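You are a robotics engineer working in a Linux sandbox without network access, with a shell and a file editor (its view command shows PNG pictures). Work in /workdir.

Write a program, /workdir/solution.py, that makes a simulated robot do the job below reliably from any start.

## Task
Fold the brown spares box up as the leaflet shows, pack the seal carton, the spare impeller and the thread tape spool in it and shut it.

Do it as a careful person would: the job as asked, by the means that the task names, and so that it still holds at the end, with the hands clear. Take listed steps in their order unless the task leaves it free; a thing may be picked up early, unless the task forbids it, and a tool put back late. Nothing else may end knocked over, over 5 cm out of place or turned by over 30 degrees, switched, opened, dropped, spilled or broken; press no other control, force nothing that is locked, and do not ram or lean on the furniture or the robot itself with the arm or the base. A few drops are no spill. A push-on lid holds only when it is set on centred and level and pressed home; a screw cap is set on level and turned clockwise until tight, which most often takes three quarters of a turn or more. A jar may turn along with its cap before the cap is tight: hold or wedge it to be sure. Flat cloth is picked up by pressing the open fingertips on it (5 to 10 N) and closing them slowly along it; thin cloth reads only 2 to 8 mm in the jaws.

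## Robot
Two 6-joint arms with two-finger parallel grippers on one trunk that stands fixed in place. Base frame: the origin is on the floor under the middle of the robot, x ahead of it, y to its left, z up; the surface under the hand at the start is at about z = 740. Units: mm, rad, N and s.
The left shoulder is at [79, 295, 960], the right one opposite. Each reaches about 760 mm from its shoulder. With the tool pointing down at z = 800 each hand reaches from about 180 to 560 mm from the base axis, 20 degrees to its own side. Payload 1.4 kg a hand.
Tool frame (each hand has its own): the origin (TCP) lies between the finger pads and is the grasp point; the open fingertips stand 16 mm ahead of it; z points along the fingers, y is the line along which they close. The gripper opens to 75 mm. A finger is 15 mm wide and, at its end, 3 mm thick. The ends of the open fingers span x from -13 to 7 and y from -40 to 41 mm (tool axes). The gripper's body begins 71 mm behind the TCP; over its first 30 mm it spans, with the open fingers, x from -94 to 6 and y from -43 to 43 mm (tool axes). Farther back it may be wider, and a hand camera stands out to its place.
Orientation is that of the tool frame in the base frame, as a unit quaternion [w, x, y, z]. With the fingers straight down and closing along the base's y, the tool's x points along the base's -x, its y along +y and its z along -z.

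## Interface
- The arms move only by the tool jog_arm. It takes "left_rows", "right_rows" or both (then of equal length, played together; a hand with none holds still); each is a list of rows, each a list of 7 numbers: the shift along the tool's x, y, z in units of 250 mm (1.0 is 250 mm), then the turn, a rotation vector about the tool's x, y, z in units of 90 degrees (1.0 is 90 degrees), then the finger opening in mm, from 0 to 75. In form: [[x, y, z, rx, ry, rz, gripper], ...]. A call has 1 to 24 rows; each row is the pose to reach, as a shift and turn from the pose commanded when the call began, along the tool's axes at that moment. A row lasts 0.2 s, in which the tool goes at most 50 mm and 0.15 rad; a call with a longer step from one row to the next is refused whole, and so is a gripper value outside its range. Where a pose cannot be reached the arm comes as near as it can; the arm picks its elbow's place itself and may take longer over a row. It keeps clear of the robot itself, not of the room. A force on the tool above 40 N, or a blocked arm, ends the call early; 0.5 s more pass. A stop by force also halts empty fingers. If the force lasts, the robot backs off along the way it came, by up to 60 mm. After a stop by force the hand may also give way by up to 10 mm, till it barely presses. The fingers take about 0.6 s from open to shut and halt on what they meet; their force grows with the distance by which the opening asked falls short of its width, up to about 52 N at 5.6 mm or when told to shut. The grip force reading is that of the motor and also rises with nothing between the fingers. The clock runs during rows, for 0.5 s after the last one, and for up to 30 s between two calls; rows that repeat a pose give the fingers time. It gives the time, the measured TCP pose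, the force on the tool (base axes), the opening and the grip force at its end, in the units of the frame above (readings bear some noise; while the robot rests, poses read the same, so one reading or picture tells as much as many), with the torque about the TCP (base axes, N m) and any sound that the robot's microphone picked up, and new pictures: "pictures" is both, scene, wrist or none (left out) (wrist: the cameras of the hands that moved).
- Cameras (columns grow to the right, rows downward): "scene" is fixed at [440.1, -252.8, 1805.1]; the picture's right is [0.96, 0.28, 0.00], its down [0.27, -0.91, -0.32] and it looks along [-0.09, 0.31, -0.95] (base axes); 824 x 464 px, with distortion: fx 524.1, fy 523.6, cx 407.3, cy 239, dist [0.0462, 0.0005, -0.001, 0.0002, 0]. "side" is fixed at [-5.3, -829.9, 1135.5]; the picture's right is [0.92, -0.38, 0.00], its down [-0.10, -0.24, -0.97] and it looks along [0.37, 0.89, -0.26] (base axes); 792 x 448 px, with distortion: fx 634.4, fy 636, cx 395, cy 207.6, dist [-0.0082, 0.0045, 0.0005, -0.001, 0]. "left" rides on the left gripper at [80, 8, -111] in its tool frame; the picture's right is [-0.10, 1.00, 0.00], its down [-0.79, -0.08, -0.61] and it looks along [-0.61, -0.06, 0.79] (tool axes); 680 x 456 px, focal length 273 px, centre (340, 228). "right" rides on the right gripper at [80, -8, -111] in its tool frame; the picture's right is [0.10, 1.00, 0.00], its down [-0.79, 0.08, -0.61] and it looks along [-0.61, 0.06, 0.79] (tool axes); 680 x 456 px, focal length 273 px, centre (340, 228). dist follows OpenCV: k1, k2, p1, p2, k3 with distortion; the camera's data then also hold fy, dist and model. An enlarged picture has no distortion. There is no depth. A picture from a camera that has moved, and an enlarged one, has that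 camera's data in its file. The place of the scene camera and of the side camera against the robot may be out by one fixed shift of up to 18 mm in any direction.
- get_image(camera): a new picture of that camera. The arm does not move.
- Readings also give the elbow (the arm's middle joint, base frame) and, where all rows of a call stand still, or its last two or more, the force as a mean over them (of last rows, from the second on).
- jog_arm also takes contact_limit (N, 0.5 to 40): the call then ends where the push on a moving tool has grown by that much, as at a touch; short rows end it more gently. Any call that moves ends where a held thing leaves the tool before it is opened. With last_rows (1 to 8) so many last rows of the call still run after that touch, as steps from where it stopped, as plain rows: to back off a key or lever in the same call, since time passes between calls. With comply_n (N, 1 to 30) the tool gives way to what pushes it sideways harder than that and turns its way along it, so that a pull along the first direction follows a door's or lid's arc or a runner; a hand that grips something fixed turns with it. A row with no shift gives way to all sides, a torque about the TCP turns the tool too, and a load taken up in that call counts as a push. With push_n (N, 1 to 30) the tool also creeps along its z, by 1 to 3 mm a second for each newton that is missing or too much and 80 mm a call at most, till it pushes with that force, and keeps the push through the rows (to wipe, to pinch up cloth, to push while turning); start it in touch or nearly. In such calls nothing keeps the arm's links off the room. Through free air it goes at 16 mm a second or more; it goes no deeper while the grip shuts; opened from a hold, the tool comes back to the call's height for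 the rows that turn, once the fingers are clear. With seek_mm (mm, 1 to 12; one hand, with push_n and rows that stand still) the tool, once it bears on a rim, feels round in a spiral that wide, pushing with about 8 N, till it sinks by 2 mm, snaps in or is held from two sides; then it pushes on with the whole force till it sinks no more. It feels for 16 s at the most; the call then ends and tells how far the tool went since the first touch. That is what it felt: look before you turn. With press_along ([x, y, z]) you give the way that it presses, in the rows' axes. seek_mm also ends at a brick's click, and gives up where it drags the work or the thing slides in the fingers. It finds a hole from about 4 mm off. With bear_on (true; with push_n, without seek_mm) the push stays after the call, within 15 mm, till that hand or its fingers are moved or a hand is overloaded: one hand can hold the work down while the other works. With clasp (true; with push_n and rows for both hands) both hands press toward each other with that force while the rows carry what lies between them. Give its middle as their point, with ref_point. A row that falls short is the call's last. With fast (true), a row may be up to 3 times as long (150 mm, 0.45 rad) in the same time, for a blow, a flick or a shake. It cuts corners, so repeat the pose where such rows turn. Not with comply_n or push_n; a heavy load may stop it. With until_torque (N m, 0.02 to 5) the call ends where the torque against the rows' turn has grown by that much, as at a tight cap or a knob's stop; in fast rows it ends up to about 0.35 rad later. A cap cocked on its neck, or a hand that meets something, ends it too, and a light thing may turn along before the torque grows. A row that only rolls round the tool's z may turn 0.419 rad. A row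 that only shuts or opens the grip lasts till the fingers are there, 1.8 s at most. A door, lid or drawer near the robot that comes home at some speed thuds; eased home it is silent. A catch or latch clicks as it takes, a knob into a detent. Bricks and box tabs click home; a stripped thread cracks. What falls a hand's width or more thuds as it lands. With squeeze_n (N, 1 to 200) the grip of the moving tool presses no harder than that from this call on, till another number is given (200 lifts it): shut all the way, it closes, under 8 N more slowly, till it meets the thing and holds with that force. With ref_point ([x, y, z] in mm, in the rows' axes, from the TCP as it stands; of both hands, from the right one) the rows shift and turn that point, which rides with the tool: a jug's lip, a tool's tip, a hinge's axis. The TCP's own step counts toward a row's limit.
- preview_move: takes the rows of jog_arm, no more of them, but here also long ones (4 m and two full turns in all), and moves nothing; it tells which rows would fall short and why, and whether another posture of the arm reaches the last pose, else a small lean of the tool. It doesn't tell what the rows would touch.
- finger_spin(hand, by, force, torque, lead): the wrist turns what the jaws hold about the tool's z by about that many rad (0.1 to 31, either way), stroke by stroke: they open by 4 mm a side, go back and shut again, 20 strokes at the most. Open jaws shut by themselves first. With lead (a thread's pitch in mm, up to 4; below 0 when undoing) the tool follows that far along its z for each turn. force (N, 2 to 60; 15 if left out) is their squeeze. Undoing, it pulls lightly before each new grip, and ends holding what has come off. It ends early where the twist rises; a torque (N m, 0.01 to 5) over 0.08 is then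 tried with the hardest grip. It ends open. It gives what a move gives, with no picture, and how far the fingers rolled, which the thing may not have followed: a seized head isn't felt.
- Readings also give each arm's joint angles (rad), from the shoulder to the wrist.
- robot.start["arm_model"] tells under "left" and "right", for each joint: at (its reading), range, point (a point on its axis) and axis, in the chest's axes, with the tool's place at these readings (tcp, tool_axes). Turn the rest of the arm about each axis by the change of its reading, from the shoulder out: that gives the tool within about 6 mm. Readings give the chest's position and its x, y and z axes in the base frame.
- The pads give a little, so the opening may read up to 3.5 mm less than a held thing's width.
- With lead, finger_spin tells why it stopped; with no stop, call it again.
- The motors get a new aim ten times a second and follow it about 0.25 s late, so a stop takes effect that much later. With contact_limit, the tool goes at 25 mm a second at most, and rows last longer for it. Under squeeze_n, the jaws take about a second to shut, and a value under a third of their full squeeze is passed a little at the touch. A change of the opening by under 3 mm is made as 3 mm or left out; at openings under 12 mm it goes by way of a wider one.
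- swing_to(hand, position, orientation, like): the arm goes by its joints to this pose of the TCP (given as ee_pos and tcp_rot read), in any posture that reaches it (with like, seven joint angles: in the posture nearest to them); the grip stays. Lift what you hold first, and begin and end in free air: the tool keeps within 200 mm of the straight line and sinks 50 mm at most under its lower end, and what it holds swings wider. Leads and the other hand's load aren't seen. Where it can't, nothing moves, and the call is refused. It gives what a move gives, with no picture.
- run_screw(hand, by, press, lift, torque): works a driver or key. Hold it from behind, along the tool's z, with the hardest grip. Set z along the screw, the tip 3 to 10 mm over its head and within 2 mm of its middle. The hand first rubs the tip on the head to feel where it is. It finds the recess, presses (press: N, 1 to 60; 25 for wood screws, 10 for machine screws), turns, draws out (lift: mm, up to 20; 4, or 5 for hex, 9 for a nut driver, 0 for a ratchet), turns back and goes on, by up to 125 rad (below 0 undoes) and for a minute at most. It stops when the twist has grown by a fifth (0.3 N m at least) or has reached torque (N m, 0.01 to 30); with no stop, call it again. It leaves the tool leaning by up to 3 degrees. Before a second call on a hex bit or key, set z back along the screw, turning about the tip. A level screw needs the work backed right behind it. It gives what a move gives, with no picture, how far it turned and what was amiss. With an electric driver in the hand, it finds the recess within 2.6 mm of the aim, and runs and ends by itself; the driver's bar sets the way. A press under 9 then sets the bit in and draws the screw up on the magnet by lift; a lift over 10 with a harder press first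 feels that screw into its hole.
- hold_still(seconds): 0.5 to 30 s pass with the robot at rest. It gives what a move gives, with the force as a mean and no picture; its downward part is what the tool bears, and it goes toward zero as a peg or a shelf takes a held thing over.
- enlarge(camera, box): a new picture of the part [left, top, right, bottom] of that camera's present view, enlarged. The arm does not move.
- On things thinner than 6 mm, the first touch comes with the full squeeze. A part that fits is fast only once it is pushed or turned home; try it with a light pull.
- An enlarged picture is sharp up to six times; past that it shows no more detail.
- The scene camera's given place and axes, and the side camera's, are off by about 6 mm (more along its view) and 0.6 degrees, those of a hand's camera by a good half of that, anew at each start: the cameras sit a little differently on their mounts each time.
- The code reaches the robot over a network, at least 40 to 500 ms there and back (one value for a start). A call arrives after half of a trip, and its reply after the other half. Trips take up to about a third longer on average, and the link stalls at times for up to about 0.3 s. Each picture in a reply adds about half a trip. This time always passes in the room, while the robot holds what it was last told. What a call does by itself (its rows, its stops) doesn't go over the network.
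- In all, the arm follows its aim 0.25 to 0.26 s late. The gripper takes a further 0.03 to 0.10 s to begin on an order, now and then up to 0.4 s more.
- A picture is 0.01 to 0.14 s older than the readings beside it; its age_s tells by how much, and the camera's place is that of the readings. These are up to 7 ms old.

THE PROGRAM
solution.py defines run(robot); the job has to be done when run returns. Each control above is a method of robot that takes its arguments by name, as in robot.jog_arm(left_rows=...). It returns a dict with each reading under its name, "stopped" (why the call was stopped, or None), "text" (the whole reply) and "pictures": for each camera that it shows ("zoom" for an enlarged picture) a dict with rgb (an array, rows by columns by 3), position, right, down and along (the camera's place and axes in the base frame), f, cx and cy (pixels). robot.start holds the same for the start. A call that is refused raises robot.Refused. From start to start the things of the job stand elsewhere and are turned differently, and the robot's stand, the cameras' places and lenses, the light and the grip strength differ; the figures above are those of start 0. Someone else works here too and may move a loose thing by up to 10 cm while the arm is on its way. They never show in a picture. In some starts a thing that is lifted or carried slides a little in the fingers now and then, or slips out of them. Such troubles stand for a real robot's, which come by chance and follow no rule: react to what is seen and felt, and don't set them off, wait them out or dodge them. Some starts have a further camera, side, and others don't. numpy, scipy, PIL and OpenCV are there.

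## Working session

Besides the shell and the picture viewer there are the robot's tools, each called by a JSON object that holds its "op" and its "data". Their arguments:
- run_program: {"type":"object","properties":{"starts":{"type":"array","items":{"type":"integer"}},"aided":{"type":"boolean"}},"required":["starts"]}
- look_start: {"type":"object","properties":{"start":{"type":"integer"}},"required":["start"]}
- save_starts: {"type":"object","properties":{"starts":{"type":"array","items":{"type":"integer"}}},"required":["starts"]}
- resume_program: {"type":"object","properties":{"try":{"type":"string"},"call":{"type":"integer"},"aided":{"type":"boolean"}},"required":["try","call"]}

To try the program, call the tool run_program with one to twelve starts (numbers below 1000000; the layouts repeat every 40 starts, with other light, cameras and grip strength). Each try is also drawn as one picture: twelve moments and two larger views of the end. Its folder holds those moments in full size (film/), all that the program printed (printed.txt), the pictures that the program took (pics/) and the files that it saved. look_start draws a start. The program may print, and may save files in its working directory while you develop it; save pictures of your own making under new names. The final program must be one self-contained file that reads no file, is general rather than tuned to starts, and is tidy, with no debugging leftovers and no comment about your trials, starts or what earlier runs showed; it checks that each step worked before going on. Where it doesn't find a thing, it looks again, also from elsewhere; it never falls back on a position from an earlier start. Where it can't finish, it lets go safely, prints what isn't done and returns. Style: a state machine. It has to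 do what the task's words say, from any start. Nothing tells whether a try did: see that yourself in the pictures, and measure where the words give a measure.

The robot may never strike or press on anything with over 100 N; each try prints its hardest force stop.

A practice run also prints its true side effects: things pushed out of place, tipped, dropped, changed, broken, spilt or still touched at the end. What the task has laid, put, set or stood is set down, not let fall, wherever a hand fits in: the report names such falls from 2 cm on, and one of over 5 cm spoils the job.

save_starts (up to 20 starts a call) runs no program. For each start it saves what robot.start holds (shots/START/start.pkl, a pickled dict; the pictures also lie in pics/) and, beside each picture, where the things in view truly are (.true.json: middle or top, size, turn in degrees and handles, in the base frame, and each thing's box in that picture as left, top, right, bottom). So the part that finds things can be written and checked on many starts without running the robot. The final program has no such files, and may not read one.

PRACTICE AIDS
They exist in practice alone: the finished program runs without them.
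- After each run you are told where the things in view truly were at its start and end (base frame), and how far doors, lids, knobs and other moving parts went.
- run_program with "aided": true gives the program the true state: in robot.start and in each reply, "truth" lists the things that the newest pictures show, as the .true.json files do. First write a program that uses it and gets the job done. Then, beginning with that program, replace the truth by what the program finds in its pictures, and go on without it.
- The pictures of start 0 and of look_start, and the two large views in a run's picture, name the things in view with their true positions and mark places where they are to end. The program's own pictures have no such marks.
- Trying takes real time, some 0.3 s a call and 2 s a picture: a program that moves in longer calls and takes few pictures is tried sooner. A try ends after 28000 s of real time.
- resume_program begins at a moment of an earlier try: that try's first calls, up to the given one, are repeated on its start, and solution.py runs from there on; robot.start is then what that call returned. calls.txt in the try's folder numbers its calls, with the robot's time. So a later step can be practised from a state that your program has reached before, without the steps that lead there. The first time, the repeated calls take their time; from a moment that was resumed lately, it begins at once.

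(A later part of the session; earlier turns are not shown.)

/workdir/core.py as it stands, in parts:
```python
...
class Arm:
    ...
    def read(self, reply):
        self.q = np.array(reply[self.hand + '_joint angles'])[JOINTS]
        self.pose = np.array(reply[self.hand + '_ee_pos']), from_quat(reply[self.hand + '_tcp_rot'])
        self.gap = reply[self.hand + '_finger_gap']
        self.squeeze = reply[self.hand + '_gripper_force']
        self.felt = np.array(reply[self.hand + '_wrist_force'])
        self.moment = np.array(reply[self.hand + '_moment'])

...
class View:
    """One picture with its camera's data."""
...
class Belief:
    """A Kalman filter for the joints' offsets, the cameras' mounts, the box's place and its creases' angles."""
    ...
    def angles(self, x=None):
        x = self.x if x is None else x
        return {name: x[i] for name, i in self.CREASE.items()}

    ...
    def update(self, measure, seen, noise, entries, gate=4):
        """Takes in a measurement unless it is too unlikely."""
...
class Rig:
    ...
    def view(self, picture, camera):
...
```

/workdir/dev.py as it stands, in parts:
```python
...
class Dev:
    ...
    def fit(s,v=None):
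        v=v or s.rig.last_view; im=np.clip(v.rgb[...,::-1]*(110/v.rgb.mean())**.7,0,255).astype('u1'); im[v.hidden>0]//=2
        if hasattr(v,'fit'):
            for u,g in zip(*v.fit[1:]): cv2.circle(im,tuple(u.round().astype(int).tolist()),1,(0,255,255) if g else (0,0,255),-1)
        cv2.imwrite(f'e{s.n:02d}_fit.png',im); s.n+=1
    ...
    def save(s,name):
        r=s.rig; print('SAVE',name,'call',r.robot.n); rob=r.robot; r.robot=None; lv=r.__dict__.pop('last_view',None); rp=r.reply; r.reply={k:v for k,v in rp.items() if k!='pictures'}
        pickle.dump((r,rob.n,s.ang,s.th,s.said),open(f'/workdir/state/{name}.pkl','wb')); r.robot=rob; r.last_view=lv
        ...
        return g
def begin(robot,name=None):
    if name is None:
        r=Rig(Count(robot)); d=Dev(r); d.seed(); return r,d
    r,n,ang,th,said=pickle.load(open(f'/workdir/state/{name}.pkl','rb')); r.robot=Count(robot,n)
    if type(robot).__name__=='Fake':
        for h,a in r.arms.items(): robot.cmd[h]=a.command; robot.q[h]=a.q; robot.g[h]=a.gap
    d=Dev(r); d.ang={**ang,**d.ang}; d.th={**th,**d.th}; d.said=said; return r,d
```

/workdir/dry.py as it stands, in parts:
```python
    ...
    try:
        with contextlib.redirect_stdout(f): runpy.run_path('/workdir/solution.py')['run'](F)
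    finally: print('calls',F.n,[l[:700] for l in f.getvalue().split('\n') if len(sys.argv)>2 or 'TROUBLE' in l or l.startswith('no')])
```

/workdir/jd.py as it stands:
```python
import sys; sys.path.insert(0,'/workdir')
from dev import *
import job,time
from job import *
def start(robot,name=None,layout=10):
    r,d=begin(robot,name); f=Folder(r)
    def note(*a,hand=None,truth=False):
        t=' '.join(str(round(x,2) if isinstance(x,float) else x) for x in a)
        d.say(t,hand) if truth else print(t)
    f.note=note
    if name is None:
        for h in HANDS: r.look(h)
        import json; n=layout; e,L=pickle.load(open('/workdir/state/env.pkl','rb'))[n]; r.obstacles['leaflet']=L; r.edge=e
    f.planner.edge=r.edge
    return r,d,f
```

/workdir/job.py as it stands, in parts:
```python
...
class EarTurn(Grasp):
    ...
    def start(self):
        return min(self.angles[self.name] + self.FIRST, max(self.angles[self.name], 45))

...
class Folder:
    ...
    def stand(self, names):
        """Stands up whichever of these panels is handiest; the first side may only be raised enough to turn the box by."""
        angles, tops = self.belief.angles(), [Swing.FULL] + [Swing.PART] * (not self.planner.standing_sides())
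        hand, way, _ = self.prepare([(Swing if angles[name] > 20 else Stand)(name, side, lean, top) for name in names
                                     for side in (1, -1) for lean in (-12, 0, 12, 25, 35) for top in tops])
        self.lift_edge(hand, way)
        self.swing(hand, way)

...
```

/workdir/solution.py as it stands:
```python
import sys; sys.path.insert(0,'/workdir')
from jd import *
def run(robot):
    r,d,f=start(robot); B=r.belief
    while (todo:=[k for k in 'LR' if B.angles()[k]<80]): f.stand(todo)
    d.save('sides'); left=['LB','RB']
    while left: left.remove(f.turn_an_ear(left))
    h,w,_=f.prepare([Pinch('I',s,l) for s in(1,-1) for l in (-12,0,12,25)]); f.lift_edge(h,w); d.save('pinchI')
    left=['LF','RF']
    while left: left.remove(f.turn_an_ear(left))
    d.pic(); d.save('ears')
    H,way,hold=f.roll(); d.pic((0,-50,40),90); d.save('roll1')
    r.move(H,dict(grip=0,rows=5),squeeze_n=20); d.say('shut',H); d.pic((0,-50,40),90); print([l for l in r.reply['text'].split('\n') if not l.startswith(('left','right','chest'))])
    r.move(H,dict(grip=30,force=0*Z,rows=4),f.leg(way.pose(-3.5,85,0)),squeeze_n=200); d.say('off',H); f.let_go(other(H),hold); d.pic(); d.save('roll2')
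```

View /workdir/m.png

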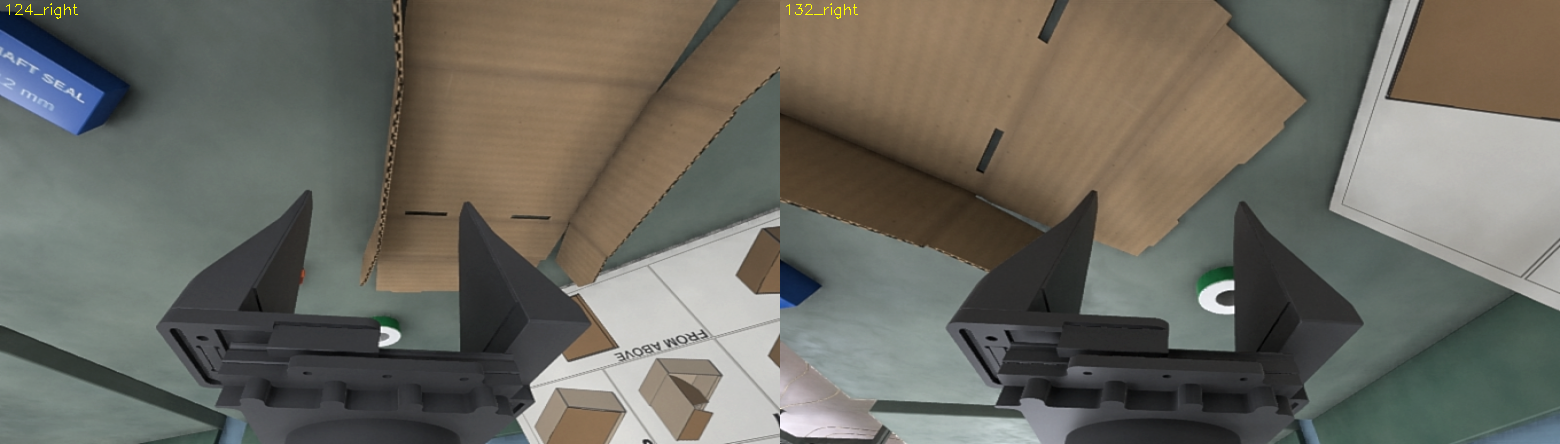

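```bash
cd /workdir && python - <<'E'
s=open('dev.py').read()
s+='''
_see=Belief.see_box; _n=[0]
def see_box(self,view,*a,**k):
    before=pickle.dumps(self); f=_see(self,view,*a,**k)
    if DUMP[0] and getattr(view,'dumped',0)==0:
        view.dumped=1; v=object.__new__(View); v.__dict__={k:x for k,x in view.__dict__.items() if k not in('brown','red','light','blue','card','fit')}
        pickle.dump((before,v,f),open(f'look{_n[0]:03d}{"" if f else "X"}.pkl','wb')); _n[0]+=1
    return f
DUMP=[False]; Belief.see_box=see_box
def load_look(fn):
    b,v,f=pickle.load(open(fn,'rb')); w=View(dict(rgb=v.rgb,right=v.axes[0],down=v.axes[1],along=v.axes[2],position=v.place,f=1,cx=0,cy=0),v.camera); w.__dict__.update(v.__dict__); return pickle.loads(b),w,f
def draw(v):
    im=np.clip(v.rgb[...,::-1]*(110/v.rgb.mean())**.7,0,255).astype('u1'); im[v.hidden>0]//=2
    if hasattr(v,'fit'):
        for u,g in zip(*v.fit[1:]): cv2.circle(im,tuple(u.round().astype(int).tolist()),1,(0,255,255) if g else (0,0,255),-1)
    return im
'''
s=s.replace("def begin(robot,name=None):\n","def begin(robot,name=None):\n    DUMP[0]=type(robot).__name__!='Fake'\n")
open('dev.py','w').write(s)
E
cat > relook.py <<'E'
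import sys,glob; from dev import *
ims=[]
for fn in sys.argv[1:]:
    B,v,f=load_look(fn); x=B.x.copy(); g=B.see_box(v); print(fn[-12:],round(f,2),round(g,2),hasattr(v,'fit') and (len(v.fit[2]),round(v.fit[2].mean(),2)),(B.x-x)[42:45]*[1,1,57.3],{k:round(a) for k,a in B.angles().items() if abs(a)>1}); ims.append(cv2.resize(draw(v),(680,456)))
ims=ims[:6]; ims+=[0*ims[0]]*(len(ims)%2); cv2.imwrite('m.png',np.vstack([np.hstack(ims[i:i+2]) for i in range(0,len(ims),2)]))
E
python - <<'E'
s=open('/workdir/solution.py').read()
s=s.replace("r,d,f=start(robot); B=r.belief\n    while (todo:=[k for k in 'LR' if B.angles()[k]<80]): f.stand(todo)\n    d.save('sides'); left","r,d,f=start(robot,'sides'); B=r.belief\n    left")
open('/workdir/solution.py','w').write(s)
E
```

```text
(no output)
```

{"op": "resume_program", "data": {"try": "043_start10", "call": 99, "aided": true}}

```text
start 10: the program crashed; ended at 294 s after 18 calls; force stops 0; side effects: none; picture: runs/044_start10/film.png
truly, at the start (base frame, mm): brown spares box middle [392.0, -16.0, 741.0], turned 45.0 degrees; seal carton middle [253.0, -260.0, 752.0], turned 23.0 degrees; brown spares box inside top [391.0, -15.0, 743.0], turned 45.0 degrees; spare impeller middle [469.0, -253.0, 751.0], turned -74.0 degrees; thread tape spool middle [620.0, -203.0, 749.0], turned -129.0 degrees; brown spares box left back ear middle [246.0, -31.0, 741.0], turned to 0.0 degrees (shut 90.0, open 0.0); brown spares box back wall middle [326.0, 50.0, 741.0], turned to -0.0 degrees (shut 90.0, open 0.0); brown spares box left front ear middle [377.0, -162.0, 741.0], turned to -0.0 degrees (shut 90.0, open 0.0); brown spares box left lid wing middle [188.0, 43.0, 741.0], turned to 0.0 degrees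 (shut 90.0, open 0.0); brown spares box lid middle [263.0, 113.0, 741.0], turned to -0.0 degrees (shut 90.0, open 0.0); brown spares box left side middle [311.0, -97.0, 741.0], turned to -0.0 degrees (shut 90.0, open 0.0); brown spares box lid flap middle [203.0, 173.0, 741.0], turned to 0.0 degrees (shut 90.0, open 0.0); brown spares box right back ear middle [407.0, 130.0, 741.0], turned to 0.0 degrees (shut 90.0, open 0.0); brown spares box right lid wing middle [333.0, 188.0, 741.0], turned to 0.0 degrees (shut 90.0, open 0.0); brown spares box front wall middle [459.0, -83.0, 741.0], turned to -0.0 degrees (shut 90.0, open 0.0); brown spares box wall top middle [481.0, -105.0, 741.0], turned to -0.0 degrees (shut 90.0, open 0.0)
truly, at the end (base frame, mm): brown spares box middle [408.0, -26.0, 742.0], turned 65.0 degrees; seal carton middle [253.0, -260.0, 752.0], turned 23.0 degrees; brown spares box inside top [407.0, -26.0, 743.0], turned 65.0 degrees; spare impeller middle [469.0, -253.0, 751.0], turned -74.0 degrees; thread tape spool middle [620.0, -203.0, 749.0], turned -129.0 degrees; brown spares box inner wall middle [549.0, -92.0, 742.0], turned to -0.0 degrees (shut 90.0, open 0.0); brown spares box wall top middle [521.0, -80.0, 742.0], turned to 0.0 degrees (shut 90.0, open 0.0); brown spares box front wall middle [493.0, -66.0, 742.0], turned to 0.1 degrees (shut 90.0, open 0.0); brown spares box right front ear middle [531.0, 20.0, 769.0], turned to -12.6 degrees (shut 90.0, open 0.0); brown spares box left front ear middle [452.0, -151.0, 768.0], turned to -9.7 degrees (shut 90.0, open 0.0); brown spares box right side middle [445.0, 53.0, 769.0], turned to 86.8 degrees (shut 90.0, open 0.0); brown spares box left side middle [370.0, -107.0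, 769.0], turned to 85.0 degrees (shut 90.0, open 0.0); brown spares box back wall middle [323.0, 13.0, 742.0], turned to -0.0 degrees (shut 90.0, open 0.0); leaflet middle [688.0, 129.0, 873.0], turned -73.0 degrees; brown spares box right back ear middle [365.0, 98.0, 769.0], turned to -12.8 degrees (shut 90.0, open 0.0); brown spares box left back ear middle [285.0, -73.0, 768.0], turned to -9.8 degrees (shut 90.0, open 0.0)
truly, parts that move: brown spares box left back ear turns from 90 (shut) to 0 (open) degrees: 0 at the start, -22.5 to 0.3 on the way, -9.8 at the end; brown spares box back wall turns from 90 (shut) to 0 (open) degrees: -0 at the start, -1.1 to 0.1 on the way, -0 at the end; brown spares box left front ear turns from 90 (shut) to 0 (open) degrees: -0 at the start, -22.3 to 1 on the way, -9.7 at the end; brown spares box left lid wing turns from 90 (shut) to 0 (open) degrees: 0 at the start, 0 to 0.1 on the way, 0.1 at the end; brown spares box lid turns from 90 (shut) to 0 (open) degrees: -0 at the start, -0.2 to 0.2 on the way, 0 at the end; brown spares box left side turns from 90 (shut) to 0 (open) degrees: -0 at the start, -0 to 146 on the way, 85 at the end; brown spares box lid flap turns from 90 (shut) to 0 (open) degrees: 0 at the start, 0 to 0 on the way, 0 at the end; brown spares box right back ear turns from 90 (shut) to 0 (open) degrees: 0 at the start, -27.4 to 0.1 on the way, -12.8 at the end
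slide right ('L', 1, 0) [400. -20.] 65.1
 seen {} fit 0.84 {'L': 85.0} [408, -26] 65.0
plan left ('LB', 1, 0) ('I', -150, 30, 0)
Traceback (most recent call last):
  File "solution.py", line 6, in run
    while left: left.remove(f.turn_an_ear(left))
                            ~~~~~~~~~~~~~^^^^^^
  File "/workdir/job.py", line 579, in turn_an_ear
    self.hold(other(hand), hold)
    ~~~~~~~~~^^^^^^^^^^^^^^^^^^^
  File "/workdir/job.py", line 473, in hold
    self.approach(hand, way.pose(30), way.GAP)
    ~~~~~~~~~~~~~^^^^^^^^^^^^^^^^^^^^^^^^^^^^^
  File "/workdir/job.py", line 406, in approach
    self.check(hand)
    ~~~~~~~~~~^^^^^^
  File "/workdir/job.py", line 413, in check
    raise Trouble('the box does not look as expected')
core.Trouble: the box does not look as expected
```

```bash
cd /workdir && ls && wc -l *.py
```

```text
__pycache__
a.log
b.log
boxm.py
cal1.py
cal2.py
cal3.py
core.py
dev.py
dry.py
fold.py
fr.py
geo.py
gp.py
jd.py
job.py
kin.py
lib0.py
lib1.py
lib2.py
m.png
mont.py
pics
reach.py
rect.py
relook.py
runs
scan.py
scan2.py
scan3.py
shots
solution.py
start0
state
summ.py
sv.py
t1.py
t2.py
t3.py
t4.py
t_ekf.py
tips.py
top.py
top2.py
vis.py
    45 boxm.py
    13 cal1.py
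    34 cal2.py
    18 cal3.py
   713 core.py
    70 dev.py
    27 dry.py
   143 fold.py
    19 fr.py
    21 geo.py
    20 gp.py
    15 jd.py
   612 job.py
    40 kin.py
   109 lib0.py
    47 lib1.py
    45 lib2.py
    10 mont.py
    14 reach.py
    20 rect.py
     5 relook.py
    18 scan.py
    14 scan2.py
    24 scan3.py
    13 solution.py
    13 summ.py
    31 sv.py
    14 t1.py
    17 t2.py
    22 t3.py
    15 t4.py
    12 t_ekf.py
    22 tips.py
    11 top.py
    12 top2.py
   103 vis.py
  2381 total
```

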